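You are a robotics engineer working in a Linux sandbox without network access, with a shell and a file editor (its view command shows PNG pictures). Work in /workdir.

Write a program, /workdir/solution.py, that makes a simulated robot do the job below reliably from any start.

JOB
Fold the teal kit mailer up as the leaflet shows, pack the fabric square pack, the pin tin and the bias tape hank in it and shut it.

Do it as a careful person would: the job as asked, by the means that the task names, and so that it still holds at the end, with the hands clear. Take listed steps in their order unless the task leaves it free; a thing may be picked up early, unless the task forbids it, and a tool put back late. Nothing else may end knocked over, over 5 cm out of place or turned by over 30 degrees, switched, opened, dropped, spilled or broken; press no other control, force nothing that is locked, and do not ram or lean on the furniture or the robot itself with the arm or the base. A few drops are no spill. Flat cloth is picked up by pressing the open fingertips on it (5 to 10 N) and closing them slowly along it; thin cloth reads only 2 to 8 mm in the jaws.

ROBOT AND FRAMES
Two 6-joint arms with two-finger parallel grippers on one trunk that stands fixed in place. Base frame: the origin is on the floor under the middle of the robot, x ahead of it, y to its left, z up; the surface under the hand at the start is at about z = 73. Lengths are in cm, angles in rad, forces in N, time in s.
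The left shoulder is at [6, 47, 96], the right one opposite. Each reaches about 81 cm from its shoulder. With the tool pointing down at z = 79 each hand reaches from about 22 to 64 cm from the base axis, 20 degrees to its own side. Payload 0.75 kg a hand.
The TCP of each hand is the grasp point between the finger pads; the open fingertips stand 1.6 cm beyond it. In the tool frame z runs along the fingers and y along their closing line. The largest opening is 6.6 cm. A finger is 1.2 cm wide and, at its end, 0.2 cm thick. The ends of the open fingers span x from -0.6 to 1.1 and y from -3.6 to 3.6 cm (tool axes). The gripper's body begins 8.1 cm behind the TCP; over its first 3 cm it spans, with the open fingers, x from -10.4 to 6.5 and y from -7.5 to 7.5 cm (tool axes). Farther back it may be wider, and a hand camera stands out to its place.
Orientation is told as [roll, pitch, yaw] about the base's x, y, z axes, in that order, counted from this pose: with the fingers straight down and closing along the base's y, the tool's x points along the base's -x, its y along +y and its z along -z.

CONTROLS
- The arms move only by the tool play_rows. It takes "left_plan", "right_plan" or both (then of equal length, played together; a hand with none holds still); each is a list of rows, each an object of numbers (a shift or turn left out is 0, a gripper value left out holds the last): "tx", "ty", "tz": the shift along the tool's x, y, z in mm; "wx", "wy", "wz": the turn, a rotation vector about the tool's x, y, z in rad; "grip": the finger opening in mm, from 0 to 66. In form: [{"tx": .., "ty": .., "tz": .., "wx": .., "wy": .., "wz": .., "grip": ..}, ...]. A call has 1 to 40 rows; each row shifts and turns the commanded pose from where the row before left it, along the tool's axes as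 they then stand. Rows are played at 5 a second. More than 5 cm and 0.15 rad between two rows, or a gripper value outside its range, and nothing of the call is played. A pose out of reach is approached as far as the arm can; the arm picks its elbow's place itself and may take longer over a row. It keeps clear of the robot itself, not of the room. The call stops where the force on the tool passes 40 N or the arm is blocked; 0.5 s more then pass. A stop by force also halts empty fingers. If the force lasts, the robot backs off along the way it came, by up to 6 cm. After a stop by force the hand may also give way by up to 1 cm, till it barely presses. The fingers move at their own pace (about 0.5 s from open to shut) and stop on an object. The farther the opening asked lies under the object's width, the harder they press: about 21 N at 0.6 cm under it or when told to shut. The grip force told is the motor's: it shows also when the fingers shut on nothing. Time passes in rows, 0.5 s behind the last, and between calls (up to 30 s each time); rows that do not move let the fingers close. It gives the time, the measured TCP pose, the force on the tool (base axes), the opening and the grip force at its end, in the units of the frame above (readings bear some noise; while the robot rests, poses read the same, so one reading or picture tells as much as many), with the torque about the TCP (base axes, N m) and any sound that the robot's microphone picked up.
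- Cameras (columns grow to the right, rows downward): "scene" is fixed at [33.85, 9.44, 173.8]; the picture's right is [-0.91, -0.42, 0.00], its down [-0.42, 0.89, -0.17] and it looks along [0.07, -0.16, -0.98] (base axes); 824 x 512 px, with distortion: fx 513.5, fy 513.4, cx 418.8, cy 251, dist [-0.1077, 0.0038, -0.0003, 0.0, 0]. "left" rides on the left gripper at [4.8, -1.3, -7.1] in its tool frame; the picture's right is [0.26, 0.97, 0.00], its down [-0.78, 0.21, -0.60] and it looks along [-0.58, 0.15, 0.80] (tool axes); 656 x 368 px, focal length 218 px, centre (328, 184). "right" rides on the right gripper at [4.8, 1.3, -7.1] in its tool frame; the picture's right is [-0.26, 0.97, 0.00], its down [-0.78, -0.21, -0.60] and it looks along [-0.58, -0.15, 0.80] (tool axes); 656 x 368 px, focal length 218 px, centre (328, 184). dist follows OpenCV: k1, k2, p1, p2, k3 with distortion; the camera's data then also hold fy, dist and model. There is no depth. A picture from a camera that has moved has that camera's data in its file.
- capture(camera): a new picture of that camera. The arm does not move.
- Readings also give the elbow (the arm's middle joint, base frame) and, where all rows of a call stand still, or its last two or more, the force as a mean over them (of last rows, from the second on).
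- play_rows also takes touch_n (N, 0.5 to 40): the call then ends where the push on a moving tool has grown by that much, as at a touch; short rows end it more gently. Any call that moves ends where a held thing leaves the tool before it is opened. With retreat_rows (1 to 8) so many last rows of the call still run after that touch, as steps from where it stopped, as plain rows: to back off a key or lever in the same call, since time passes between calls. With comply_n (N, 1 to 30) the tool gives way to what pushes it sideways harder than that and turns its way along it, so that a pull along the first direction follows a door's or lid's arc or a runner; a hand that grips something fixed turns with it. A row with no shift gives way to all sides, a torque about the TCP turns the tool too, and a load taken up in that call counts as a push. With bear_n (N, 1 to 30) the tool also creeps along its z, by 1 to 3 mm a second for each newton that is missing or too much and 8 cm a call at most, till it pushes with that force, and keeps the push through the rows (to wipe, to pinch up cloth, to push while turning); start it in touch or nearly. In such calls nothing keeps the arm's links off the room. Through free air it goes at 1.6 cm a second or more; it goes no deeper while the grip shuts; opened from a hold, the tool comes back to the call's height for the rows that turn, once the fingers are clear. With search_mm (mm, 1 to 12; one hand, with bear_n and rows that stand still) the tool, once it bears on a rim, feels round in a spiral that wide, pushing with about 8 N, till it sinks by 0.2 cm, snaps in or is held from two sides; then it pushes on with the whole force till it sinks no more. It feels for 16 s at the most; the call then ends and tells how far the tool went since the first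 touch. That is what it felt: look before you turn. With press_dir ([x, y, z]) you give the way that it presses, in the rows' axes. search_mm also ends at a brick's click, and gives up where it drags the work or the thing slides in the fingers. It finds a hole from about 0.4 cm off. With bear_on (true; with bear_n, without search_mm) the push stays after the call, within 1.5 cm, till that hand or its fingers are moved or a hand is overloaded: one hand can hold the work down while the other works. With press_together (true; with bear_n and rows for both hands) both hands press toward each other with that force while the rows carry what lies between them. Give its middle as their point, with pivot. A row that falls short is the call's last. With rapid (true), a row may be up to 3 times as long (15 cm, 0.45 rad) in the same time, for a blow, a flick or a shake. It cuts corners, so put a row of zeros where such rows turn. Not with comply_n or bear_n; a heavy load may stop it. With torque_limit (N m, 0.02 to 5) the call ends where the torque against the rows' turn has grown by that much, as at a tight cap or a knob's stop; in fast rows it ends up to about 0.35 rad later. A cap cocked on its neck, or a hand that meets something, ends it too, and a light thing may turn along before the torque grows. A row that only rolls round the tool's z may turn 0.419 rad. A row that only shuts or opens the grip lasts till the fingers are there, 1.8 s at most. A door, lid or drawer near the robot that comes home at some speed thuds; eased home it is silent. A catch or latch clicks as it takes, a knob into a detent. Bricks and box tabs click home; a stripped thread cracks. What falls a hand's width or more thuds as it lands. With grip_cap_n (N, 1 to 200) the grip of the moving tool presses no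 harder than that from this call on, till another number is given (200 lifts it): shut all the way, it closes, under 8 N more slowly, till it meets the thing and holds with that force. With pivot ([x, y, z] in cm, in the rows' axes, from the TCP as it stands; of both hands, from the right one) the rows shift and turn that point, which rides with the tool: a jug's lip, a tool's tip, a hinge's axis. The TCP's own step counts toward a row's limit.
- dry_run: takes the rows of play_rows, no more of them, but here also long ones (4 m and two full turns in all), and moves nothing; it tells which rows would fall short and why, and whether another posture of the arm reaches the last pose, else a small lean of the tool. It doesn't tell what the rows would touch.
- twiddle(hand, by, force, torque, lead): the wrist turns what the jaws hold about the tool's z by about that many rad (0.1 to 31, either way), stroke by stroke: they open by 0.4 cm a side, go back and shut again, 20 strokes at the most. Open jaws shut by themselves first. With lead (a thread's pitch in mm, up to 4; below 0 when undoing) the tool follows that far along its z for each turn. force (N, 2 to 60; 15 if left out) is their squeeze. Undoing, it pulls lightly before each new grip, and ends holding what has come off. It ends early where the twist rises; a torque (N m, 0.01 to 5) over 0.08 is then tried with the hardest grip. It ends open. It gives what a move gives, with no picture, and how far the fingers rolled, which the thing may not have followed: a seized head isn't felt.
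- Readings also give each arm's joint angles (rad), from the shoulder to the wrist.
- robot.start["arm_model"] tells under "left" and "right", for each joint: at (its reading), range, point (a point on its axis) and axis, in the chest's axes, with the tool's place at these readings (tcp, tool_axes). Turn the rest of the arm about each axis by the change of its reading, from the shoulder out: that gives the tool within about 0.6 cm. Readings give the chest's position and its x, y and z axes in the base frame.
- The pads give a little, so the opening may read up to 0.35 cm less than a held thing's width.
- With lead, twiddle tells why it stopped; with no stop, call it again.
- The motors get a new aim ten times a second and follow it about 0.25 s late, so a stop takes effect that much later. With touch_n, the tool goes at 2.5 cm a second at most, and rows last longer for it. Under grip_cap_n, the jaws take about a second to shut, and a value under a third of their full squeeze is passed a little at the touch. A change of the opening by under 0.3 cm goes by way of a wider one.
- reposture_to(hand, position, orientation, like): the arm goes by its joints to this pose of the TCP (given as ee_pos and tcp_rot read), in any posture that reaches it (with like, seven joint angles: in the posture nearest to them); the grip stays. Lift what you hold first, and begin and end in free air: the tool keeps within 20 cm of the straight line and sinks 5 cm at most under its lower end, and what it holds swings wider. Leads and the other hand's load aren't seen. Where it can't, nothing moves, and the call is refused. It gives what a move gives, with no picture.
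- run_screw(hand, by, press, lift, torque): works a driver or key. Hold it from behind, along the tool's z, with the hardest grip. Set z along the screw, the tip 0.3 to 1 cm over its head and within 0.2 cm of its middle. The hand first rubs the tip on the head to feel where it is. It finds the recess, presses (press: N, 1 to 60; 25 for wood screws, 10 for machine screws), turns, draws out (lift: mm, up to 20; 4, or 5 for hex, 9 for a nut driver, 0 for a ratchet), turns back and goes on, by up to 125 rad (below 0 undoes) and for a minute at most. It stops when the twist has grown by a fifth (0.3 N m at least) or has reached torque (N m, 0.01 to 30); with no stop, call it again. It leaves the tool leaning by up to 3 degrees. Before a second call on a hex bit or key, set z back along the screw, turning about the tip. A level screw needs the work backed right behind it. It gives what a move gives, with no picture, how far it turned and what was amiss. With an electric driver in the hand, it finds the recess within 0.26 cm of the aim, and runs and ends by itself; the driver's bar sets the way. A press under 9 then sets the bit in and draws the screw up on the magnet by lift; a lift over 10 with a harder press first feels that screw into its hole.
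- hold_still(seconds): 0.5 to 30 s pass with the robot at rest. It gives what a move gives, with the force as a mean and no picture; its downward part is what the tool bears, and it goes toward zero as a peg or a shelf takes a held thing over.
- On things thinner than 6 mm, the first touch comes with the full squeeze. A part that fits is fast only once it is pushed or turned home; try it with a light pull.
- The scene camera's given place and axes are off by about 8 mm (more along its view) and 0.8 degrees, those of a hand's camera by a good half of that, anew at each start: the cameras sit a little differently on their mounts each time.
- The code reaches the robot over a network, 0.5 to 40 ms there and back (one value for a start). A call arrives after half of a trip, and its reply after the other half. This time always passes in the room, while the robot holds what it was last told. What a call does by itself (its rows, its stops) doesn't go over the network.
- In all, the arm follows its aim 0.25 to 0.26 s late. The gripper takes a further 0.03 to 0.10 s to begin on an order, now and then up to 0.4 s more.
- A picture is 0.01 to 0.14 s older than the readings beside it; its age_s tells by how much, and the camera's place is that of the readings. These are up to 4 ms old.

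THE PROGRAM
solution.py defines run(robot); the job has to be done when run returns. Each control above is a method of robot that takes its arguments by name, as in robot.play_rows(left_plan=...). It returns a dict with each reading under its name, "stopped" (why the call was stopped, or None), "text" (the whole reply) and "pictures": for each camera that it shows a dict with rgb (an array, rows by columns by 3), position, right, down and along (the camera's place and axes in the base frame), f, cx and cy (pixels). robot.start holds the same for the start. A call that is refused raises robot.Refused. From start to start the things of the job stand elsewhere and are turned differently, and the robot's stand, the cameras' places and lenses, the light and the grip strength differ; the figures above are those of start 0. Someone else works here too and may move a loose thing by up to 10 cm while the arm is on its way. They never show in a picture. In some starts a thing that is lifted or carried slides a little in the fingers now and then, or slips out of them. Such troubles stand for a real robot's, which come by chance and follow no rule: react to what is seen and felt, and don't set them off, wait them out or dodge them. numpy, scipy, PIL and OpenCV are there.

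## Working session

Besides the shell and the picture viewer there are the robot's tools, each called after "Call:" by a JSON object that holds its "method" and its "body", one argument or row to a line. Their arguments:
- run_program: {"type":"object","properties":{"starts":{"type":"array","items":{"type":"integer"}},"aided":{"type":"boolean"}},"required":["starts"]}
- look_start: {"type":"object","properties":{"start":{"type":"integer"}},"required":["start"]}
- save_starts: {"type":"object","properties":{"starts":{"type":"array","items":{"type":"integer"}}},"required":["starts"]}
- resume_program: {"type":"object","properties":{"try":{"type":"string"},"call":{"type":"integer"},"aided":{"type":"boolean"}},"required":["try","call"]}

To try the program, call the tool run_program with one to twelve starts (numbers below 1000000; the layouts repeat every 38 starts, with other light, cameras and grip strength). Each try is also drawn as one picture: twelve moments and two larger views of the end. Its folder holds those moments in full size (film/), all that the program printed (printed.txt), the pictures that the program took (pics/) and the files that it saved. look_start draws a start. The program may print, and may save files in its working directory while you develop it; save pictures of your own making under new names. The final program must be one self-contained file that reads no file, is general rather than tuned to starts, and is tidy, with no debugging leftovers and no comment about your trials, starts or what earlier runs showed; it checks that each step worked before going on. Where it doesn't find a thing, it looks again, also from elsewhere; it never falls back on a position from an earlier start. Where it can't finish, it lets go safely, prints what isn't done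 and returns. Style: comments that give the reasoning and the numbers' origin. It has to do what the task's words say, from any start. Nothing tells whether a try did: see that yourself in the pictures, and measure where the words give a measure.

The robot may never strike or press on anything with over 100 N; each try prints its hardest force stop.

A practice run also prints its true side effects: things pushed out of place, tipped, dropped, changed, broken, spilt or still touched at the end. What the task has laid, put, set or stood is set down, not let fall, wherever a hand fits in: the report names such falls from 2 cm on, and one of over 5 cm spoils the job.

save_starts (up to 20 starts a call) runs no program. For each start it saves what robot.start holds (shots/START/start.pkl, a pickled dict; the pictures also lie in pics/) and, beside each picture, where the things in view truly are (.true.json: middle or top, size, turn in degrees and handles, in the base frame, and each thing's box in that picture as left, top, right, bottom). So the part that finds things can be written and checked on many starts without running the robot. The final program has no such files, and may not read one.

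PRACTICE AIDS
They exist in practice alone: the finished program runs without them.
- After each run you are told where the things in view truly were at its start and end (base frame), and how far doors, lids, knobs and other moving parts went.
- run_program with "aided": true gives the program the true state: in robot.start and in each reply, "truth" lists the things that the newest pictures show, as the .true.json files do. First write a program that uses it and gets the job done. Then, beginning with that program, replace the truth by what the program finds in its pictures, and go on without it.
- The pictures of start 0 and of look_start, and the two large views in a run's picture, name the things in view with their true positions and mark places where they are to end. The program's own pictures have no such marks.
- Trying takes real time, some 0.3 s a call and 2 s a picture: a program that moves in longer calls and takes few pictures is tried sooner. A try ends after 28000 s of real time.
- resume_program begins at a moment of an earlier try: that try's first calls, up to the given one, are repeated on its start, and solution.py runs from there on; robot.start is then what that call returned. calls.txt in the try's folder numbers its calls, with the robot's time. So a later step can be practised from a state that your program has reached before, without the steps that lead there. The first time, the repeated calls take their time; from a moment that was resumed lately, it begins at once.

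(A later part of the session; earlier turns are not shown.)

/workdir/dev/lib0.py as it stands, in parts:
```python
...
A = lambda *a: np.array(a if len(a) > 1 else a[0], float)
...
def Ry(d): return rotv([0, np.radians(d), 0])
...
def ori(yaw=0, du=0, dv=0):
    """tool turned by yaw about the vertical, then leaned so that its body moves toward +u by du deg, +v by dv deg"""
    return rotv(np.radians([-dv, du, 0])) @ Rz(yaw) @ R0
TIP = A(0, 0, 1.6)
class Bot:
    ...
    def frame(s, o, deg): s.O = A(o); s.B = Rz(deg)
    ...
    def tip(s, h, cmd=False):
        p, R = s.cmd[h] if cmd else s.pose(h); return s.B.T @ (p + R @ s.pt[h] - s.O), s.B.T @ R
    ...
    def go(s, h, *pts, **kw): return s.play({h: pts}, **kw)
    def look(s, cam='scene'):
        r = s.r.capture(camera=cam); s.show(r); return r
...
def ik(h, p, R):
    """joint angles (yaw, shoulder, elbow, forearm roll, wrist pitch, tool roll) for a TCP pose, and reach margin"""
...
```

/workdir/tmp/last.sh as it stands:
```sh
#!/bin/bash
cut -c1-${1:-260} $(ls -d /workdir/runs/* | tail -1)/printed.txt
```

View /workdir/tmp/top0.png

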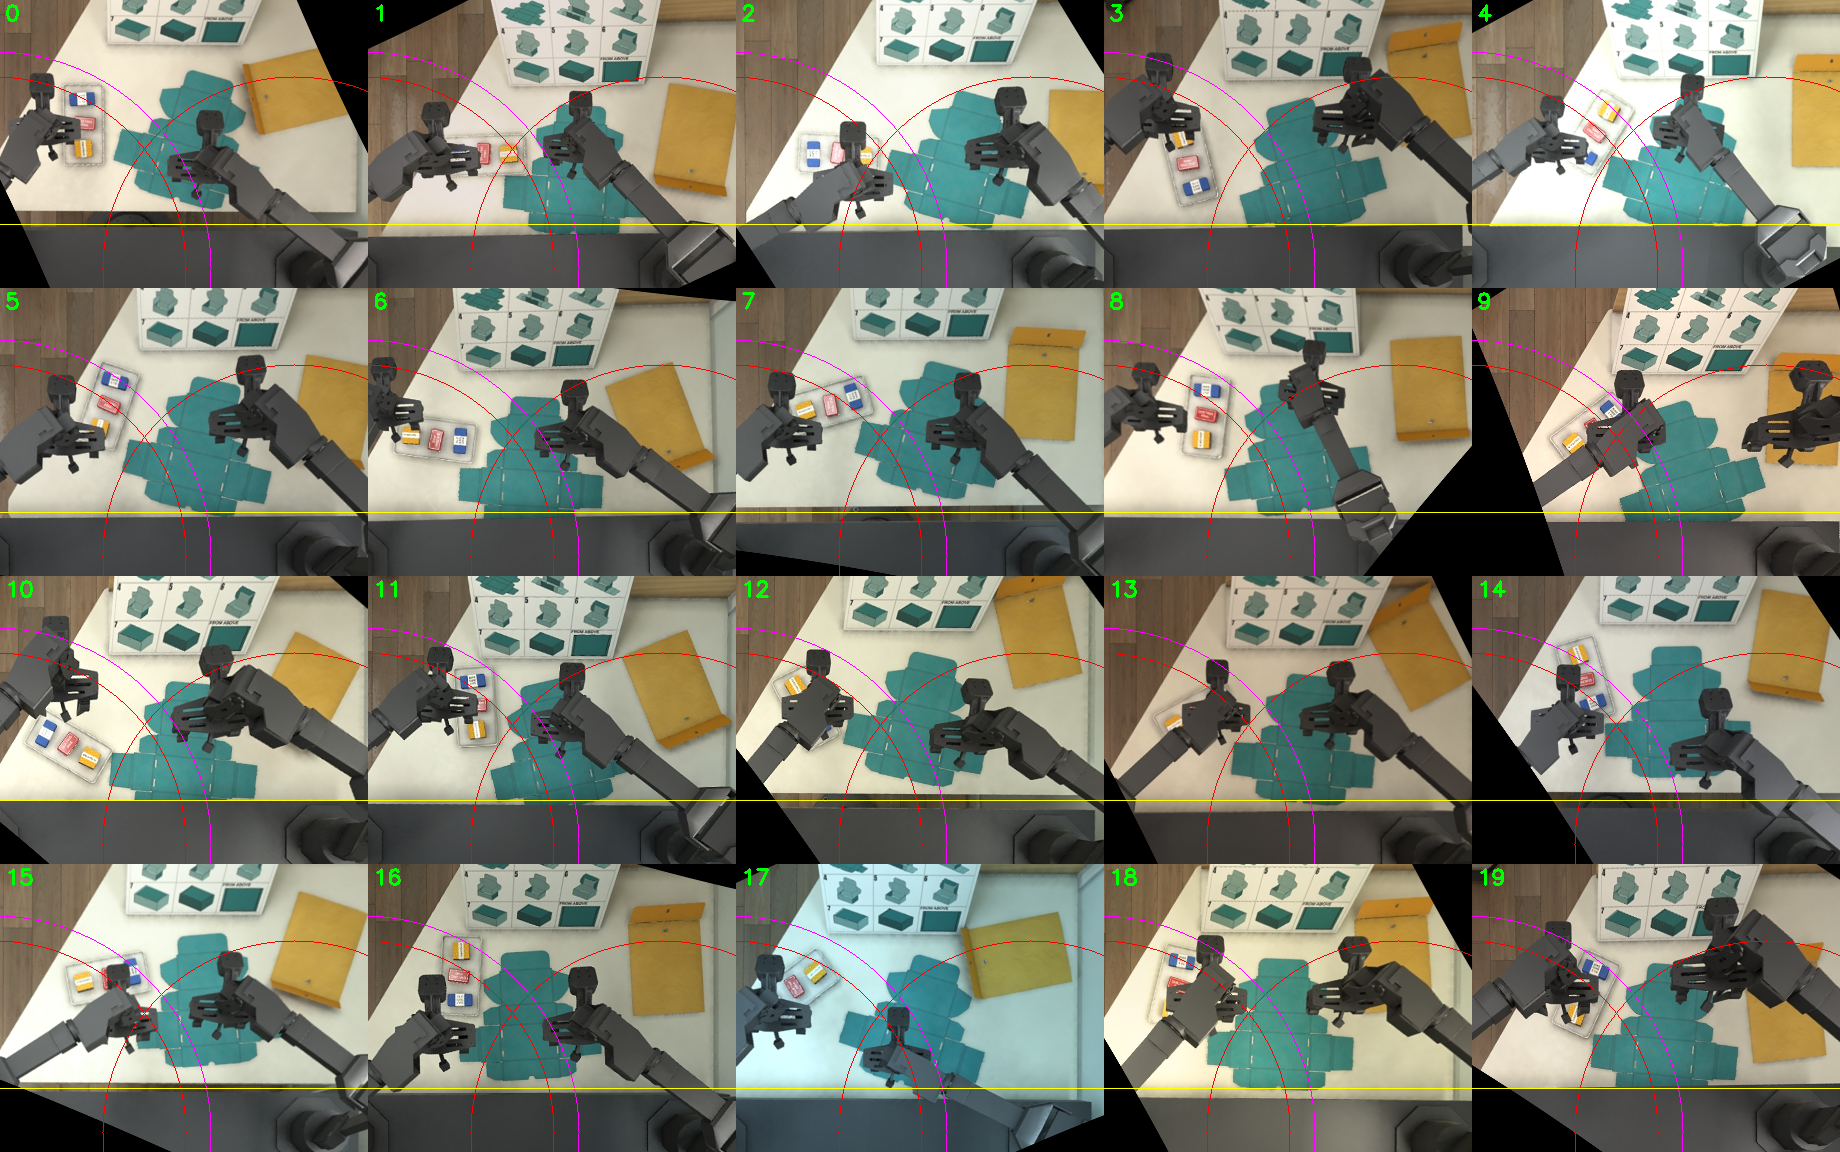

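```bash
cd /workdir; cat tmp/top.py tmp/rect.py
```

```text
import sys; sys.path.insert(0,'tmp')
from rect import *
s=3.2
def top(i):
    n=f'shots/{i}/pics/000_scene'; c=json.load(open(n+'.json')); im=cv2.imread(n+'.png')
    X,Y=np.meshgrid(np.arange(90,0,-1/s),np.arange(45,-70,-1/s),indexing='ij')
    q=proj(c,np.stack([X,Y,0*X+73],-1)).astype(np.float32); o=cv2.remap(im,q[...,0],q[...,1],cv2.INTER_LINEAR)
    px=lambda x,y:(int((45-y)*s),int((90-x)*s))
    for y in (47,-47):
        cv2.circle(o,px(6,y),int(60*s),(0,0,255),1)
    cv2.circle(o,px(6,47),int(68*s),(255,0,255),1)
    cv2.line(o,px(20,45),px(20,-70),(0,255,255),1)
    cv2.putText(o,str(i),(5,20),0,.7,(0,255,0),2)
    return o
T=[top(i) for i in range(38)]; T+= [T[0]*0]*2
for k in (0,1):
    cv2.imwrite(f'tmp/top{k}.png',np.vstack([np.hstack(T[20*k+5*r:20*k+5*r+5]) for r in range(4)]))
import numpy as np, cv2, json, sys
def proj(c,P):
    d=P-np.array(c['position']); z=d@np.array(c['along']); x=d@np.array(c['right'])/z; y=d@np.array(c['down'])/z
    if 'dist' in c:
        k1,k2,p1,p2,k3=c['dist']; r=x*x+y*y; f=1+k1*r+k2*r*r+k3*r**3
        x,y=x*f+2*p1*x*y+p2*(r+2*x*x), y*f+p1*(r+2*y*y)+2*p2*x*y
    return np.stack([c['cx']+c['f']*x,c['cy']+c.get('fy',c['f'])*y],-1)
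def rect(n,ctr,ang,s=25,z=73.3):
    c=json.load(open(n+'.json')); im=cv2.imread(n+'.png')
    u=np.arange(32,-15,-1/s); v=np.arange(26,-26,-1/s); U,V=np.meshgrid(u,v,indexing='ij')
    a=np.radians(ang); P=np.stack([ctr[0]+U*np.cos(a)-V*np.sin(a),ctr[1]+U*np.sin(a)+V*np.cos(a),0*U+z],-1)
    q=proj(c,P).astype(np.float32)-0.5
    o=cv2.remap(im,q[...,0],q[...,1],cv2.INTER_CUBIC)
    for k in range(-25,32,5):
        cv2.line(o,(0,int((32-k)*s)),(2000,int((32-k)*s)),(0,0,255),1); cv2.putText(o,str(k),(0,int((32-k)*s)),0,.5,(0,0,255))
        cv2.line(o,(int((26-k)*s),0),(int((26-k)*s),2000),(0,0,255),1); cv2.putText(o,str(k),(int((26-k)*s),12),0,.5,(0,0,255))
    return o
if __name__=='__main__':
    cv2.imwrite('tmp/a.png',rect('runs/003_start0/pics/014_scene',(37,-14),-15))
    cv2.imwrite('tmp/b.png',rect('runs/003_start0/pics/004_right',(37,-14),-15))
```

```bash
cd /workdir; cat runs/018_start16/calls.txt | tail -8; cat > dev/e1.py <<'E'
def dry(b, h, p, R):
    pc, Rc = b.cmd[h]; rows = []
    for q in [A(p[0], p[1], 92)] + [A(p[0], p[1], z) for z in np.arange(88, 72.9, -.5)]:
        q = q - R @ TIP
        d = Rc.T @ (q - pc) * 10; w = Rot.from_matrix(Rc.T @ R).as_rotvec()
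        rows.append(dict(zip(('tx', 'ty', 'tz', 'wx', 'wy', 'wz'), map(float, [*d, *w])))); pc, Rc = q, R
    return b.r.dry_run(**{h + '_plan': rows})
def run(robot):
    b = Bot(robot); b.frame([34.5, -5.7, 73], 5); U = 8.8
    p, R = b.tip('left'); b.go('left', (p + [0, 0, 5],), ([0, 30, 15],))
    p, R = b.tip('right'); b.go('right', (p + [0, -2, 6],), ([U, -8.6, 9], ori(0, 0, 5), 30))
    for nm, R in (('0', ori(0)), ('90', ori(90)), ('180', ori(179)), ('0,lean v-45', ori(0, 0, -45)), ('0,lean u+20', ori(0, 20, 0)), ('90,lean u-30', ori(90, -30, 0))):
        for x in (18, 21, 24, 27, 30):
            r = dry(b, 'right', (x, -18), R); print(nm, x, r['text'][:200].replace('\n', ' '))
    print(r.keys())
    b.go('right', ([U, -8.6, 2],)); b.go('right', ([U, -8.6, 2], None, 0), ([U, -8.6, 2], None, 0)); b.look('right')
    p, R = b.tip('right', True); H = A(5.65, 0, .15)
    for a in (10, 20, 35, 50):
        b.go('right', (H + Ry(-a) @ (p - H), Ry(-a) @ R), step=1); b.look('scene')
    b.go('right', (H + Ry(-a) @ (p - H), None, 30), (H + Ry(-a) @ (p - H), None, 30)); b.look('scene')
E
cat dev/lib0.py dev/e1.py > solution.py
```

```text
51 93.8 s play_rows
52 97.1 s play_rows
53 100.4 s play_rows
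54 111.0 s hold_still
55 114.3 s play_rows
56 114.3 s capture
57 144.9 s hold_still
58 175.4 s hold_still
```

Call:
{"method": "resume_program", "body": {
  "try": "018_start16",
  "call": 56,
  "aided": true
}}

```text
start 16: the program ran to its end; ended at 129 s after 45 calls; force stops 0; side effects: none; picture: runs/019_start16/film.png
truly, at the start (base frame, cm): teal kit mailer middle [33.5, -4.7, 73.1], turned -87.0 degrees; fabric square pack middle [61.9, 16.8, 74.2], turned 91.0 degrees; teal kit mailer inside top [33.9, -4.6, 73.3], turned -87.0 degrees; pin tin middle [54.1, 17.6, 74.2], turned 82.0 degrees; bias tape hank middle [46.6, 17.3, 74.2], turned 90.0 degrees; teal kit mailer right outer wall middle [34.2, -17.1, 73.1], turned to -0.0 degrees (shut 90.0, open 0.0); teal kit mailer right wall top middle [34.4, -20.6, 73.1], turned to 0.0 degrees (shut 90.0, open 0.0); teal kit mailer right front ear middle [25.5, -16.6, 73.1], turned to -0.0 degrees (shut 90.0, open 0.0); teal kit mailer right back ear middle [42.8, -15.7, 73.1], turned to 0.0 degrees (shut 90.0, open 0.0); teal kit mailer front wall middle [24.7, -5.1, 73.1], turned to 0.0 degrees (shut 90.0, open 0.0); teal kit mailer back wall middle [42.3, -4.2, 73.1], turned to -0.0 degrees (shut 90.0, open 0.0); teal kit mailer left inner wall middle [32.4, 14.7, 73.1], turned to 0.0 degrees (shut 90.0, open 0.0); teal kit mailer left wall top middle [32.6, 11.3, 73.1], turned to 0.0 degrees (shut 90.0, open 0.0); teal kit mailer right inner wall middle [34.6, -24.1, 73.1], turned to 0.0 degrees (shut 90.0, open 0.0); teal kit mailer left outer wall middle [32.8, 7.8, 73.1], turned to -0.0 degrees (shut 90.0, open 0.0); teal kit mailer left front ear middle [24.2, 6.3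, 73.1], turned to -0.0 degrees (shut 90.0, open 0.0)
truly, at the end (base frame, cm): teal kit mailer middle [32.6, -5.8, 73.2], turned -84.0 degrees; fabric square pack middle [61.9, 16.8, 74.2], turned 91.0 degrees; teal kit mailer inside top [33.0, -5.7, 73.4], turned -84.0 degrees; pin tin middle [54.1, 17.6, 74.2], turned 82.0 degrees; bias tape hank middle [46.6, 17.3, 74.2], turned 90.0 degrees; teal kit mailer right back ear middle [42.0, -13.5, 75.8], turned to 96.0 degrees (shut 90.0, open 0.0); teal kit mailer right outer wall middle [34.0, -18.2, 73.2], turned to 0.1 degrees (shut 90.0, open 0.0); teal kit mailer back wall middle [41.3, -4.8, 73.4], turned to 4.8 degrees (shut 90.0, open 0.0); teal kit mailer right wall top middle [34.4, -21.7, 73.2], turned to 0.0 degrees (shut 90.0, open 0.0); teal kit mailer right lid wing middle [51.1, -14.3, 73.9], turned to 0.1 degrees (shut 90.0, open 0.0); teal kit mailer right inner wall middle [34.8, -25.1, 73.2], turned to 0.0 degrees (shut 90.0, open 0.0); teal kit mailer lid middle [49.9, -3.8, 73.9], turned to -0.5 degrees (shut 90.0, open 0.0); teal kit mailer right front ear middle [25.3, -18.2, 73.4], turned to 0.3 degrees (shut 90.0, open 0.0); teal kit mailer front wall middle [23.9, -6.8, 73.4], turned to 1.0 degrees (shut 90.0, open 0.0); teal kit mailer left inner wall middle [30.4, 13.5, 73.2], turned to -0.0 degrees (shut 90.0, open 0.0); teal kit mailer left back ear middle [39.9, 6.6, 73.4], turned to 0.4 degrees (shut 90.0, open 0.0)
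truly, parts that move: teal kit mailer right outer wall turns from 90 (shut) to 0 (open) degrees: -0 at the start, -0 to 0.3 on the way, 0.1 at the end; teal kit mailer right wall top turns from 90 (shut) to 0 (open) degrees: 0 at the start, 0 to 0 on the way, 0 at the end; teal kit mailer right front ear turns from 90 (shut) to 0 (open) degrees: -0 at the start, -0 to 0.3 on the way, 0.3 at the end; teal kit mailer right back ear turns from 90 (shut) to 0 (open) degrees: 0 at the start, 0 to 165 on the way, 96 at the end; teal kit mailer front wall turns from 90 (shut) to 0 (open) degrees: 0 at the start, 0 to 2.8 on the way, 1 at the end; teal kit mailer back wall turns from 90 (shut) to 0 (open) degrees: -0 at the start, -0.1 to 24.6 on the way, 4.8 at the end; teal kit mailer left inner wall turns from 90 (shut) to 0 (open) degrees: 0 at the start, 0 to 0 on the way, -0 at the end; teal kit mailer left wall top turns from 90 (shut) to 0 (open) degrees: 0 at the start, 0 to 0 on the way, -0 at the end
6, 27, 28, 29, 30, 31, 32 (row 13: the arm would meet the robot's body; short by 0.7 cm and 0.0 rad; no clear post
0,lean u+20 21 every row is in reach
0,lean u+20 24 every row is in reach
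0,lean u+20 27 every row is in reach
0,lean u+20 30 every row is in reach
90,lean u-30 18 right hand would fall short: row 10, 11, 12, 13, 14, 15, 16, 17, 18, 19, 20, 21, 22, 23, 24, 25, 26, 27, 28, 29, 30, 31, 32 (row 10: the arm would meet the robot's body; short by 0.3 cm and 0.0 rad; n
90,lean u-30 21 right hand would fall short: row 14, 15, 16, 17, 18, 19, 20, 21, 22, 23, 24, 25, 26, 27, 28, 29, 30, 31, 32 (row 14: the arm would meet the robot's body; short by 0.7 cm and 0.0 rad; no clear posture 
90,lean u-30 24 right hand would fall short: row 19, 20, 21, 22, 23, 24, 25, 26, 27, 28, 29, 30, 31, 32 (row 19: the arm would meet the robot's body; short by 0.8 cm and 0.0 rad; no clear posture reaches the last pos
90,lean u-30 27 right hand would fall short: row 20, 21, 22, 23, 24, 25, 26, 27, 28, 29, 30, 31, 32 (row 20: the arm would meet the robot's body; short by 0.4 cm and 0.0 rad; no clear posture reaches the last pose fr
90,lean u-30 30 every row is in reach
dict_keys(['stopped', 'text', 'every row is in reach', 'truth', 'pictures'])
121.6 r [ 8.8 -8.6  2. ] err [ 0.06 -0.07 -0.27] rot [0. 1. 0.] F [-0.16  0.42  3.8 ] g 2.99 |B [-0.3  0.3  0.2] 6 0| RBE=99 
122.8 r [ 8.8 -8.6  2. ] err [ 0.08 -0.11 -0.38] rot [-0.  1.  0.] F [-2.06 -1.73  3.8 ] g 0.15 |B [-0.5 -0.3  0.2] 8 0| RBE=95 
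   TRUTH |B [-0.5 -0.3  0.2] 8 0| RBE=95 
123.8 r [ 8.43 -8.6   2.52] err [ 0.32 -0.2  -0.54] rot [ 0.  1. -0.] F [9.28 7.42 2.  ] g 0.15 |B [-0.4 -0.3  0.1] 8 0| RBE=96 BW=7 
   TRUTH |B [-0.4 -0.3  0.1] 8 0| RBE=96 BW=7 
124.8 r [ 7.98 -8.6   2.97] err [ 0.42 -0.46 -0.69] rot [-0.  1. -1.] F [8.58 6.28 0.2 ] g 0.16 |B [-0.6 -0.3  0.2] 7 0| RBE=96 BW=13 
   TRUTH |B [-0.6 -0.3  0.2] 7 0| RBE=96 BW=13 
126.1 r [ 7.17 -8.6   3.47] err [ 0.08 -0.43 -0.91] rot [-1.  1. -1.] F [ 5.66  6.13 -4.2 ] g 0.15 |B [-1.7 -0.2  0.2] 6 0| RBE=96 BW=15 L=-1 
   TRUTH |B [-1.7 -0.2  0.2] 6 0| RBE=96 BW=15 L=-1 
127.3 r [ 6.26 -8.6   3.75] err [ 0.38 -0.2   0.02] rot [ 0.  0. -0.] F [2.29 0.9  4.2 ] g 0.15 |B [-1.8  0.1  0.4] 6 3| RBE=96 BW=25 L=-1 FW=3 
   TRUTH |B [-1.8  0.1  0.4] 6 3| RBE=96 BW=25 L=-1 FW=3 
128.5 r [ 6.26 -8.6   3.75] err [ 0.26 -0.22 -0.13] rot [ 0.  0. -1.] F [ 1.27 -0.41  4.8 ] g 2.98 |B [-1.9  0.1  0.2] 6 1| RBE=96 BW=5 FW=1 
   TRUTH |B [-1.9  0.1  0.2] 6 1| RBE=96 BW=5 FW=1
```

```bash
cd /workdir; tmp/last.sh 250 | head -40; CTR=[40,-5,78] Z=130 python3 tmp/mont.py - - 3 .9
```

```text
117.0 l [ 0. 30. 15.] err [-0.52  0.21 -1.36] rot [ 2.  1. -0.] F [ 5.03 -6.76 -2.3 ] g 0.0 |B [-0.3  0.3  0.2] 6 0| RBE=99 
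119.6 r [ 8.8 -8.6  9. ] err [-0.24 -0.22 -0.58] rot [-0.  1. -0.] F [-10.67  -7.2    1.9 ] g 2.99 |B [-0.3  0.3  0.2] 6 0| RBE=99 
0 18 right hand would fall short: row 12, 13, 14, 15, 16, 17, 18, 19, 20, 21, 22, 23, 24, 25, 26, 27, 28, 29, 30, 31, 32 (row 12: the arm would meet the robot's body; short by 0.5 cm and 0.0 rad; no clear 
0 21 right hand would fall short: row 29, 30, 31, 32 (row 29: the arm would meet the robot's body; short by 0.3 cm and 0.0 rad; no clear posture reaches the last pose from here; it does with the tool turne
0 24 right hand would fall short: row 32 (row 32: the arm would meet the robot's body; short by 0.5 cm and 0.0 rad; no clear posture reaches the last pose from here; it does with the tool turned by [-0.192
0 27 every row is in reach
0 30 every row is in reach
90 18 right hand would fall short: row 12, 13, 14, 15, 16, 17, 18, 19, 20, 21, 22, 23, 24, 25, 26, 27, 28, 29, 30, 31, 32 (row 12: the arm would meet the robot's body; short by 0.4 cm and 0.0 rad; no clear 
90 21 right hand would fall short: row 20, 21, 22, 23, 24, 25, 26, 27, 28, 29, 30, 31, 32 (row 20: the arm would meet the robot's body; short by 0.5 cm and 0.0 rad; no clear posture reaches the last pose fr
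90 24 right hand would fall short: row 30, 31, 32 (row 30: the arm would meet the robot's body; short by 0.6 cm and 0.0 rad; no clear posture reaches the last pose from here; it does with the tool turned by
90 27 every row is in reach
90 30 every row is in reach
180 18 right hand would fall short: row 14, 15, 16, 17, 18, 19, 20, 21, 22, 23, 24, 25, 26, 27, 28, 29, 30, 31, 32 (row 14: the arm would meet the robot's body; short by 0.7 cm and 0.0 rad; no clear posture 
180 21 right hand would fall short: row 32 (row 32: the arm would meet the robot's body; short by 0.5 cm and 0.0 rad; no clear posture reaches the last pose from here; it does with the tool turned by [-0.175
180 24 every row is in reach
180 27 every row is in reach
180 30 every row is in reach
0,lean v-45 18 right hand would fall short: row 10, 11, 12, 13, 14, 15, 16, 17, 18, 19, 20, 21, 22, 23, 24, 25, 26, 27, 28, 29, 30, 31, 32 (row 10: the arm would meet the robot's body; short by 0.7 cm and 0.0 rad; n
0,lean v-45 21 right hand would fall short: row 26, 27, 28, 29, 30, 31, 32 (row 26: the arm would meet the robot's body; short by 0.7 cm and 0.0 rad; no clear posture reaches the last pose from here; it does with th
0,lean v-45 24 right hand would fall short: row 28, 29, 30, 31, 32 (row 28: the arm would meet the robot's body; short by 0.6 cm and 0.0 rad; no clear posture reaches the last pose from here; it does with the tool t
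0,lean v-45 27 every row is in reach
0,lean v-45 30 every row is in reach
0,lean u+20 18 right hand would fall short: row 13, 14, 15, 16, 17, 18, 19, 20, 21, 22, 23, 24, 25, 26, 27, 28, 29, 30, 31, 32 (row 13: the arm would meet the robot's body; short by 0.7 cm and 0.0 rad; no clear post
0,lean u+20 21 every row is in reach
0,lean u+20 24 every row is in reach
0,lean u+20 27 every row is in reach
0,lean u+20 30 every row is in reach
90,lean u-30 18 right hand would fall short: row 10, 11, 12, 13, 14, 15, 16, 17, 18, 19, 20, 21, 22, 23, 24, 25, 26, 27, 28, 29, 30, 31, 32 (row 10: the arm would meet the robot's body; short by 0.3 cm and 0.0 rad; n
90,lean u-30 21 right hand would fall short: row 14, 15, 16, 17, 18, 19, 20, 21, 22, 23, 24, 25, 26, 27, 28, 29, 30, 31, 32 (row 14: the arm would meet the robot's body; short by 0.7 cm and 0.0 rad; no clear posture 
90,lean u-30 24 right hand would fall short: row 19, 20, 21, 22, 23, 24, 25, 26, 27, 28, 29, 30, 31, 32 (row 19: the arm would meet the robot's body; short by 0.8 cm and 0.0 rad; no clear posture reaches the last pos
90,lean u-30 27 right hand would fall short: row 20, 21, 22, 23, 24, 25, 26, 27, 28, 29, 30, 31, 32 (row 20: the arm would meet the robot's body; short by 0.4 cm and 0.0 rad; no clear posture reaches the last pose fr
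90,lean u-30 30 every row is in reach
dict_keys(['stopped', 'text', 'every row is in reach', 'truth', 'pictures'])
121.6 r [ 8.8 -8.6  2. ] err [ 0.06 -0.07 -0.27] rot [0. 1. 0.] F [-0.16  0.42  3.8 ] g 2.99 |B [-0.3  0.3  0.2] 6 0| RBE=99 
122.8 r [ 8.8 -8.6  2. ] err [ 0.08 -0.11 -0.38] rot [-0.  1.  0.] F [-2.06 -1.73  3.8 ] g 0.15 |B [-0.5 -0.3  0.2] 8 0| RBE=95 
   TRUTH |B [-0.5 -0.3  0.2] 8 0| RBE=95 
123.8 r [ 8.43 -8.6   2.52] err [ 0.32 -0.2  -0.54] rot [ 0.  1. -0.] F [9.28 7.42 2.  ] g 0.15 |B [-0.4 -0.3  0.1] 8 0| RBE=96 BW=7 
   TRUTH |B [-0.4 -0.3  0.1] 8 0| RBE=96 BW=7 
124.8 r [ 7.98 -8.6   2.97] err [ 0.42 -0.46 -0.69] rot [-0.  1. -1.] F [8.58 6.28 0.2 ] g 0.16 |B [-0.6 -0.3  0.2] 7 0| RBE=96 BW=13 
   TRUTH |B [-0.6 -0.3  0.2] 7 0| RBE=96 BW=13 
/workdir/runs/019_start16 7
```

View /workdir/tmp/a.png

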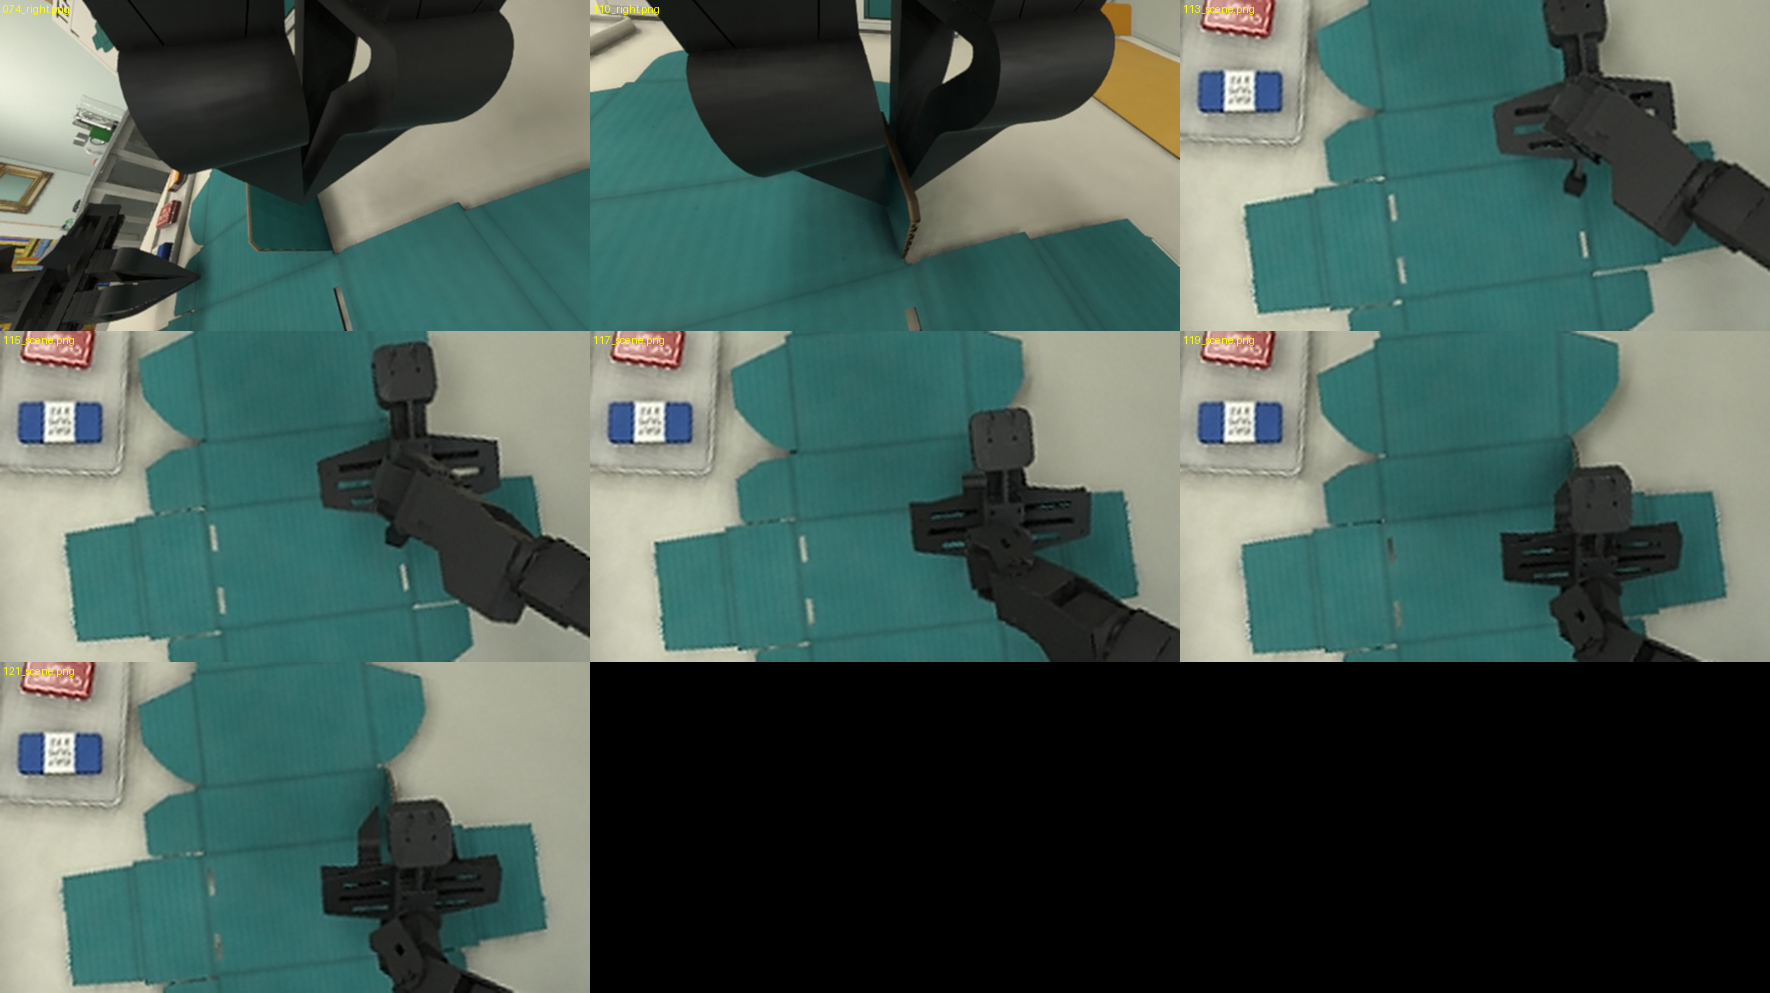

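```bash
cd /workdir; python3 - <<'E'
import pickle,json
s=pickle.load(open('/workdir/shots/16/start.pkl','rb'))
for h in ('left','right'):
    print(h); m=s['arm_model'][h]
    for k,v in m.items(): print(k,json.dumps(v) if not hasattr(v,'tolist') else v)
for c,p in s['pictures'].items(): print(c,{k:v for k,v in p.items() if k!='rgb'})
E
cat > dev/e1.py <<'E'
def run(robot):
    b = Bot(robot); b.verbose = False
    T = [t for t in robot.start['truth'] if t['name'] == 'teal kit mailer'][0]
    b.frame([*T['centre'][:2], 73], 0); rng = np.random.default_rng(1); log = []
    play = robot.play_rows
    class Rb:
        def play_rows(s, **kw):
            r = play(**kw); log.append(('play', kw, {k: v for k, v in r.items() if k not in ('pictures', 'truth')})); return r
    b.r = Rb(); log.append(('start', None, {k: v for k, v in robot.start.items() if k != 'pictures'}))
    def cap(c): log.append(('pic', c, robot.capture(camera=c)['pictures'][c]))
    park = {'left': A(30, 28, 98), 'right': A(28, -42, 98)}
    for h in ('right', 'left'):
        o = 'left' if h == 'right' else 'right'; sg = 1 if h == 'left' else -1
        b.go(o, (park[o] - b.O, ori(0), 66), step=4)
        if h == 'left': b.go(h, (park[h] - b.O, ori(0), 66), step=4); cap('scene')
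        n = 0
        while n < 14:
            p = A(rng.uniform(-4, 10), sg * rng.uniform(-6, 18), rng.uniform(4, 12))
            R = ori(rng.uniform(-100, 100), rng.uniform(-30, 25), sg * rng.uniform(-20, 45))
            q, m = ik(h, b.O + p - R @ TIP, R)
            if m < 1.5 or abs(q[3]) > 80 or abs(q[5]) > 150 or q[4] > 115 or b.O[0] + p[0] < 30 or p[2] - 10.4 * abs(R[2, 0]) - 9.7 * R[2, 2] < 4: continue
            n += 1
            b.go(h, (p, R), step=4); cap(h)
            for k in range(2): b.go(h, (p + rng.uniform(-1, 1, 3) * rng.choice([.4, 1.2]), R), step=1)
    pickle.dump(log, open('log.pkl', 'wb'))
E
cat dev/lib0.py dev/e1.py > solution.py
```

```text
left
at [0.87371, 0.12008, 0.0, 1.44845, 0.00209, 1.59349, 0.87127]
range [[-3.05433, 3.05433], [-1.81514, 1.22173], [0.0, 0.0], [0.03491, 3.10669], [-3.05433, 3.05433], [-1.8326, 2.19911], [-3.05433, 3.05433]]
point [[6.0, 47.0, -4.8], [6.0, 47.0, 0.0], [6.0, 47.0, 0.0], [12.1, 39.71, 29.07], [24.94, 24.38, 29.12], [31.36, 16.71, 29.14], [31.21, 16.86, 18.67]]
axis [[0.0, 0.0, -1.0], [0.7667, 0.642, 0.0], [0.0, 0.0, 0.0], [0.7667, 0.642, 0.0], [-0.642, 0.7667, -0.0023], [0.7667, 0.6419, -0.0022], [0.0147, -0.0142, 0.9998]]
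slides [false, false, false, false, false, false, false]
tcp [31.07, 17.0, 9.17]
tool_axes [[-0.9999, 0.0017, 0.014], [0.0019, 0.9999, 0.0142], [-0.0139, 0.0142, -0.9998]]
right
at [0.91769, 0.33982, 0.0, 1.19939, 0.0007, 1.62508, 0.91159]
range [[-3.05433, 3.05433], [-1.81514, 1.22173], [0.0, 0.0], [0.03491, 3.10669], [-3.05433, 3.05433], [-1.8326, 2.19911], [-3.05433, 3.05433]]
point [[6.0, -47.0, -4.81], [6.0, -47.0, 0.0], [6.0, -47.0, 0.0], [15.49, -34.6, 26.3], [27.64, -18.73, 26.93], [33.71, -10.79, 27.25], [33.56, -10.97, 16.78]]
axis [[0.0, 0.0, 1.0], [-0.7942, 0.6077, 0.0], [0.0, 0.0, 0.0], [-0.7942, 0.6077, 0.0], [0.6074, 0.7938, 0.0316], [-0.7942, 0.6077, 0.0007], [-0.0144, -0.0176, -0.9997]]
slides [false, false, false, false, false, false, false]
tcp [33.43, -11.14, 7.28]
tool_axes [[-0.9999, -0.0051, 0.0137], [-0.0053, 0.9998, -0.0175], [-0.0136, -0.0176, -0.9998]]
scene {'position': array([ 27.74,   5.77, 172.58]), 'right': array([-0.2949, -0.9555,  0.    ]), 'down': array([-0.9473,  0.2924, -0.1307]), 'along': array([ 0.1248, -0.0385, -0.9914]), 'f': 478.0, 'cx': 418.8, 'cy': 251.0, 'fy': 477.9, 'dist': array([-0.1077,  0.0038, -0.0003,  0.    ,  0.    ]), 'model': 'radial', 'age_s': 0.099}
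right {'position': array([ 28.74,  -9.72, 110.4 ]), 'right': array([ 0.2514,  0.9677, -0.0195]), 'down': array([ 0.7834, -0.1917,  0.5912]), 'along': array([ 0.5684, -0.1639, -0.8063]), 'f': 217.9, 'cx': 328.0, 'cy': 184.0, 'age_s': 0.051}
left {'position': array([ 26.32,  15.65, 112.43]), 'right': array([-0.2537,  0.9671,  0.017 ]), 'down': array([0.7832, 0.1951, 0.5905]), 'along': array([ 0.5677,  0.1632, -0.8069]), 'f': 217.9, 'cx': 328.0, 'cy': 184.0, 'age_s': 0.043}
```

Call:
{"method": "run_program", "body": {
  "starts": [16,18,12],
  "aided": true
}}

```text
start 16: the program ran to its end; ended at 130 s after 116 calls; force stops 0; side effects: none; picture: runs/020_start16/film.png
truly, at the start (base frame, cm): teal kit mailer middle [33.5, -4.7, 73.1], turned -87.0 degrees; fabric square pack middle [61.9, 16.8, 74.2], turned 91.0 degrees; teal kit mailer inside top [33.9, -4.6, 73.3], turned -87.0 degrees; pin tin middle [54.1, 17.6, 74.2], turned 82.0 degrees; bias tape hank middle [46.6, 17.3, 74.2], turned 90.0 degrees; teal kit mailer right outer wall middle [34.2, -17.1, 73.1], turned to -0.0 degrees (shut 90.0, open 0.0); teal kit mailer right wall top middle [34.4, -20.6, 73.1], turned to 0.0 degrees (shut 90.0, open 0.0); teal kit mailer right front ear middle [25.5, -16.6, 73.1], turned to -0.0 degrees (shut 90.0, open 0.0); teal kit mailer right back ear middle [42.8, -15.7, 73.1], turned to 0.0 degrees (shut 90.0, open 0.0); teal kit mailer front wall middle [24.7, -5.1, 73.1], turned to 0.0 degrees (shut 90.0, open 0.0); teal kit mailer back wall middle [42.3, -4.2, 73.1], turned to -0.0 degrees (shut 90.0, open 0.0); teal kit mailer left inner wall middle [32.4, 14.7, 73.1], turned to 0.0 degrees (shut 90.0, open 0.0); teal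 kit mailer left wall top middle [32.6, 11.3, 73.1], turned to 0.0 degrees (shut 90.0, open 0.0); teal kit mailer right inner wall middle [34.6, -24.1, 73.1], turned to 0.0 degrees (shut 90.0, open 0.0); teal kit mailer left outer wall middle [32.8, 7.8, 73.1], turned to -0.0 degrees (shut 90.0, open 0.0); teal kit mailer left front ear middle [24.2, 6.3, 73.1], turned to -0.0 degrees (shut 90.0, open 0.0)
truly, at the end (base frame, cm): teal kit mailer middle [33.5, -4.7, 73.1], turned -87.0 degrees; fabric square pack middle [61.9, 16.8, 74.2], turned 91.0 degrees; teal kit mailer inside top [33.9, -4.6, 73.3], turned -87.0 degrees; pin tin middle [54.1, 17.6, 74.2], turned 82.0 degrees; bias tape hank middle [46.6, 17.3, 74.2], turned 90.0 degrees; teal kit mailer front wall middle [24.7, -5.1, 73.1], turned to 0.0 degrees (shut 90.0, open 0.0); teal kit mailer back wall middle [42.3, -4.2, 73.1], turned to -0.0 degrees (shut 90.0, open 0.0); teal kit mailer left outer wall middle [32.8, 7.8, 73.1], turned to -0.0 degrees (shut 90.0, open 0.0); teal kit mailer left front ear middle [24.2, 6.3, 73.1], turned to -0.0 degrees (shut 90.0, open 0.0); teal kit mailer left back ear middle [41.5, 7.3, 73.1], turned to 0.0 degrees (shut 90.0, open 0.0); teal kit mailer left wall top middle [32.6, 11.3, 73.1], turned to 0.0 degrees (shut 90.0, open 0.0); teal kit mailer right outer wall middle [34.2, -17.1, 73.1], turned to -0.0 degrees (shut 90.0, open 0.0); teal kit mailer right front ear middle [25.5, -16.6, 73.1], turned to -0.0 degrees (shut 90.0, open 0.0); teal kit mailer right back ear middle [42.8, -15.7, 73.1], turned to 0.0 degrees (shut 90.0, open 0.0); teal kit mailer left inner wall middle [32.4, 14.7, 73.1], turned to 0.0 degrees (shut 90.0, open 0.0); teal kit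 mailer right wall top middle [34.4, -20.6, 73.1], turned to 0.0 degrees (shut 90.0, open 0.0)
truly, parts that move: teal kit mailer right outer wall turns from 90 (shut) to 0 (open) degrees: -0 at the start, -0 to -0 on the way, -0 at the end; teal kit mailer right wall top turns from 90 (shut) to 0 (open) degrees: 0 at the start, 0 to 0 on the way, 0 at the end; teal kit mailer right front ear turns from 90 (shut) to 0 (open) degrees: -0 at the start, -0 to -0 on the way, -0 at the end; teal kit mailer right back ear turns from 90 (shut) to 0 (open) degrees: 0 at the start, 0 to 0 on the way, 0 at the end; teal kit mailer front wall turns from 90 (shut) to 0 (open) degrees: 0 at the start, 0 to 0 on the way, 0 at the end; teal kit mailer back wall turns from 90 (shut) to 0 (open) degrees: -0 at the start, -0 to -0 on the way, -0 at the end; teal kit mailer left inner wall turns from 90 (shut) to 0 (open) degrees: 0 at the start, 0 to 0 on the way, 0 at the end; teal kit mailer left wall top turns from 90 (shut) to 0 (open) degrees: 0 at the start, 0 to 0 on the way, 0 at the end

start 18: the program ran to its end; ended at 126 s after 116 calls; force stops 0; side effects: none; picture: runs/020_start18/film.png
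truly, at the start (base frame, cm): teal kit mailer middle [32.2, -9.1, 73.1], turned -92.0 degrees; fabric square pack middle [44.3, 24.9, 74.2], turned -99.0 degrees; teal kit mailer inside top [32.6, -9.1, 73.3], turned -92.0 degrees; pin tin middle [51.8, 22.8, 74.2], turned -108.0 degrees; bias tape hank middle [59.3, 21.8, 74.2], turned -100.0 degrees; teal kit mailer back wall middle [41.1, -9.3, 73.1], turned to -0.0 degrees (shut 90.0, open 0.0); teal kit mailer lid middle [49.7, -9.6, 73.1], turned to -0.0 degrees (shut 90.0, open 0.0); teal kit mailer right back ear middle [40.5, -20.8, 73.1], turned to 0.0 degrees (shut 90.0, open 0.0); teal kit mailer left back ear middle [41.3, 2.2, 73.1], turned to 0.0 degrees (shut 90.0, open 0.0); teal kit mailer right lid wing middle [49.4, -20.1, 73.1], turned to 0.0 degrees (shut 90.0, open 0.0); teal kit mailer right outer wall middle [31.9, -21.6, 73.1], turned to -0.0 degrees (shut 90.0, open 0.0); teal kit mailer left lid wing middle [50.0, 0.9, 73.1], turned to 0.0 degrees (shut 90.0, open 0.0); teal kit mailer left outer wall middle [32.6, 3.4, 73.1], turned to -0.0 degrees (shut 90.0, open 0.0); teal kit mailer front wall middle [23.5, -8.8, 73.1], turned to 0.0 degrees (shut 90.0, open 0.0); teal kit mailer right wall top middle [31.7, -25.1, 73.1], turned to 0.0 degrees (shut 90.0, open 0.0); teal kit mailer tuck flap middle [57.9, -9.9, 73.1], turned to -0.0 degrees (shut 90.0, open 0.0)
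truly, at the end (base frame, cm): teal kit mailer middle [32.2, -9.1, 73.1], turned -92.0 degrees; fabric square pack middle [44.3, 24.9, 74.2], turned -99.0 degrees; teal kit mailer inside top [32.6, -9.1, 73.3], turned -92.0 degrees; pin tin middle [51.8, 22.8, 74.2], turned -108.0 degrees; bias tape hank middle [59.3, 21.8, 74.2], turned -100.0 degrees; teal kit mailer left inner wall middle [32.8, 10.3, 73.1], turned to 0.0 degrees (shut 90.0, open 0.0); teal kit mailer left wall top middle [32.7, 6.9, 73.1], turned to 0.0 degrees (shut 90.0, open 0.0); teal kit mailer left back ear middle [41.3, 2.2, 73.1], turned to 0.0 degrees (shut 90.0, open 0.0); teal kit mailer left outer wall middle [32.6, 3.4, 73.1], turned to -0.0 degrees (shut 90.0, open 0.0); teal kit mailer left lid wing middle [50.0, 0.9, 73.1], turned to 0.0 degrees (shut 90.0, open 0.0); teal kit mailer left front ear middle [23.9, 2.7, 73.1], turned to -0.0 degrees (shut 90.0, open 0.0); notions tray middle [51.6, 23.2, 73.6], turned -103.0 degrees; teal kit mailer back wall middle [41.1, -9.3, 73.1], turned to -0.0 degrees (shut 90.0, open 0.0); teal kit mailer lid middle [49.7, -9.6, 73.1], turned to -0.0 degrees (shut 90.0, open 0.0); teal kit mailer front wall middle [23.5, -8.8, 73.1], turned to 0.0 degrees (shut 90.0, open 0.0); teal kit mailer tuck flap middle [57.9, -9.9, 73.1], turned to -0.0 degrees (shut 90.0, open 0.0)
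truly, parts that move: teal kit mailer back wall turns from 90 (shut) to 0 (open) degrees: -0 at the start, -0 to -0 on the way, -0 at the end; teal kit mailer lid turns from 90 (shut) to 0 (open) degrees: -0 at the start, -0 to -0 on the way, -0 at the end; teal kit mailer right back ear turns from 90 (shut) to 0 (open) degrees: 0 at the start, 0 to 0 on the way, 0 at the end; teal kit mailer left back ear turns from 90 (shut) to 0 (open) degrees: 0 at the start, 0 to 0 on the way, 0 at the end; teal kit mailer right lid wing turns from 90 (shut) to 0 (open) degrees: 0 at the start, 0 to 0 on the way, 0 at the end; teal kit mailer right outer wall turns from 90 (shut) to 0 (open) degrees: -0 at the start, -0 to -0 on the way, -0 at the end; teal kit mailer left lid wing turns from 90 (shut) to 0 (open) degrees: 0 at the start, 0 to 0 on the way, 0 at the end; teal kit mailer left outer wall turns from 90 (shut) to 0 (open) degrees: -0 at the start, -0 to -0 on the way, -0 at the end

start 12: the program ran to its end; ended at 126 s after 116 calls; force stops 0; side effects: none; picture: runs/020_start12/film.png
truly, at the start (base frame, cm): teal kit mailer middle [38.2, -12.3, 73.1], turned -102.0 degrees; fabric square pack middle [55.6, 26.0, 74.2], turned 121.0 degrees; teal kit mailer inside top [38.6, -12.4, 73.3], turned -102.0 degrees; pin tin middle [48.5, 22.8, 74.2], turned 112.0 degrees; bias tape hank middle [42.2, 18.7, 74.2], turned 120.0 degrees; teal kit mailer front wall middle [29.6, -10.5, 73.1], turned to 0.0 degrees (shut 90.0, open 0.0); notions tray middle [49.0, 22.6, 73.6], turned 117.0 degrees; teal kit mailer left front ear middle [32.1, 0.7, 73.1], turned to -0.0 degrees (shut 90.0, open 0.0); teal kit mailer left outer wall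 middle [40.8, -0.1, 73.1], turned to -0.0 degrees (shut 90.0, open 0.0); teal kit mailer right front ear middle [27.3, -21.7, 73.1], turned to -0.0 degrees (shut 90.0, open 0.0); teal kit mailer left inner wall middle [42.3, 6.6, 73.1], turned to 0.0 degrees (shut 90.0, open 0.0); teal kit mailer back wall middle [46.8, -14.2, 73.1], turned to -0.0 degrees (shut 90.0, open 0.0); teal kit mailer right outer wall middle [35.5, -24.6, 73.1], turned to -0.0 degrees (shut 90.0, open 0.0); teal kit mailer left wall top middle [41.6, 3.3, 73.1], turned to 0.0 degrees (shut 90.0, open 0.0); teal kit mailer left back ear middle [49.1, -2.9, 73.1], turned to 0.0 degrees (shut 90.0, open 0.0); teal kit mailer right wall top middle [34.8, -28.0, 73.1], turned to 0.0 degrees (shut 90.0, open 0.0)
truly, at the end (base frame, cm): teal kit mailer middle [38.0, -12.2, 73.1], turned -102.0 degrees; fabric square pack middle [55.6, 26.0, 74.2], turned 121.0 degrees; teal kit mailer inside top [38.4, -12.2, 73.3], turned -102.0 degrees; pin tin middle [48.5, 22.8, 74.2], turned 112.0 degrees; bias tape hank middle [42.2, 18.7, 74.2], turned 120.0 degrees; teal kit mailer back wall middle [46.6, -14.0, 73.1], turned to 0.0 degrees (shut 90.0, open 0.0); teal kit mailer left back ear middle [48.8, -2.7, 73.2], turned to 0.0 degrees (shut 90.0, open 0.0); teal kit mailer left outer wall middle [40.6, 0.1, 73.2], turned to 0.0 degrees (shut 90.0, open 0.0); teal kit mailer lid middle [55.0, -15.8, 73.2], turned to 0.0 degrees (shut 90.0, open 0.0); teal kit mailer left lid wing middle [57.3, -5.5, 73.2], turned to -0.0 degrees (shut 90.0, open 0.0); teal kit mailer left wall top middle [41.3, 3.5, 73.2], turned to -0.0 degrees (shut 90.0, open 0.0); teal kit mailer front wall middle [29.4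, -10.3, 73.2], turned to 0.0 degrees (shut 90.0, open 0.0); teal kit mailer left inner wall middle [42.0, 6.8, 73.2], turned to -0.0 degrees (shut 90.0, open 0.0); teal kit mailer right back ear middle [44.1, -25.2, 73.2], turned to 0.0 degrees (shut 90.0, open 0.0); teal kit mailer left front ear middle [31.9, 0.9, 73.2], turned to 0.0 degrees (shut 90.0, open 0.0); teal kit mailer right outer wall middle [35.4, -24.4, 73.1], turned to 0.0 degrees (shut 90.0, open 0.0)
truly, parts that move: teal kit mailer front wall turns from 90 (shut) to 0 (open) degrees: 0 at the start, 0 to 0 on the way, 0 at the end; teal kit mailer left front ear turns from 90 (shut) to 0 (open) degrees: -0 at the start, -0 to -0 on the way, 0 at the end; teal kit mailer left outer wall turns from 90 (shut) to 0 (open) degrees: -0 at the start, -0 to -0 on the way, 0 at the end; teal kit mailer right front ear turns from 90 (shut) to 0 (open) degrees: -0 at the start, -0 to -0 on the way, -0 at the end; teal kit mailer left inner wall turns from 90 (shut) to 0 (open) degrees: 0 at the start, 0 to 0 on the way, -0 at the end; teal kit mailer back wall turns from 90 (shut) to 0 (open) degrees: -0 at the start, -0 to -0 on the way, 0 at the end; teal kit mailer right outer wall turns from 90 (shut) to 0 (open) degrees: -0 at the start, -0 to -0 on the way, 0 at the end; teal kit mailer left wall top turns from 90 (shut) to 0 (open) degrees: 0 at the start, 0 to 0 on the way, -0 at the end
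```

```bash
cd /workdir; ls -la runs/02*
```

```text
runs/020_start12:
total 22756
drwxr-xr-x  4 agent agent     4096 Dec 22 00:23 .
drwxr-xr-x 22 agent agent     4096 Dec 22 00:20 ..
-rw-r--r--  1 agent agent     2293 Jan  1  1970 calls.txt
drwxr-xr-x  2 agent agent     4096 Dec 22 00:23 film
-rw-r--r--  1 agent agent  1521375 Jan  1  1970 film.png
-rw-r--r--  1 agent agent 21746826 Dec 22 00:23 log.pkl
drwxr-xr-x  2 agent agent     4096 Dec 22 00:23 pics
-rw-r--r--  1 agent agent        0 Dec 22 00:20 printed.txt
-rw-r--r--  1 agent agent     6560 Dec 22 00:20 solution.py

runs/020_start16:
total 22644
drwxr-xr-x  4 agent agent     4096 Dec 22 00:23 .
drwxr-xr-x 22 agent agent     4096 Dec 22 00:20 ..
-rw-r--r--  1 agent agent     2297 Jan  1  1970 calls.txt
drwxr-xr-x  2 agent agent     4096 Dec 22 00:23 film
-rw-r--r--  1 agent agent  1408419 Jan  1  1970 film.png
-rw-r--r--  1 agent agent 21747647 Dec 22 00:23 log.pkl
drwxr-xr-x  2 agent agent     4096 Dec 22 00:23 pics
-rw-r--r--  1 agent agent        0 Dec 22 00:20 printed.txt
-rw-r--r--  1 agent agent     6560 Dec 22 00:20 solution.py

runs/020_start18:
total 22788
drwxr-xr-x  4 agent agent     4096 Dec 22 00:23 .
drwxr-xr-x 22 agent agent     4096 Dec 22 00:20 ..
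-rw-r--r--  1 agent agent     2293 Jan  1  1970 calls.txt
drwxr-xr-x  2 agent agent     4096 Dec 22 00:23 film
-rw-r--r--  1 agent agent  1554912 Jan  1  1970 film.png
-rw-r--r--  1 agent agent 21745820 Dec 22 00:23 log.pkl
drwxr-xr-x  2 agent agent     4096 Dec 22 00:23 pics
-rw-r--r--  1 agent agent        0 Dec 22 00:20 printed.txt
-rw-r--r--  1 agent agent     6560 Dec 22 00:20 solution.py
```

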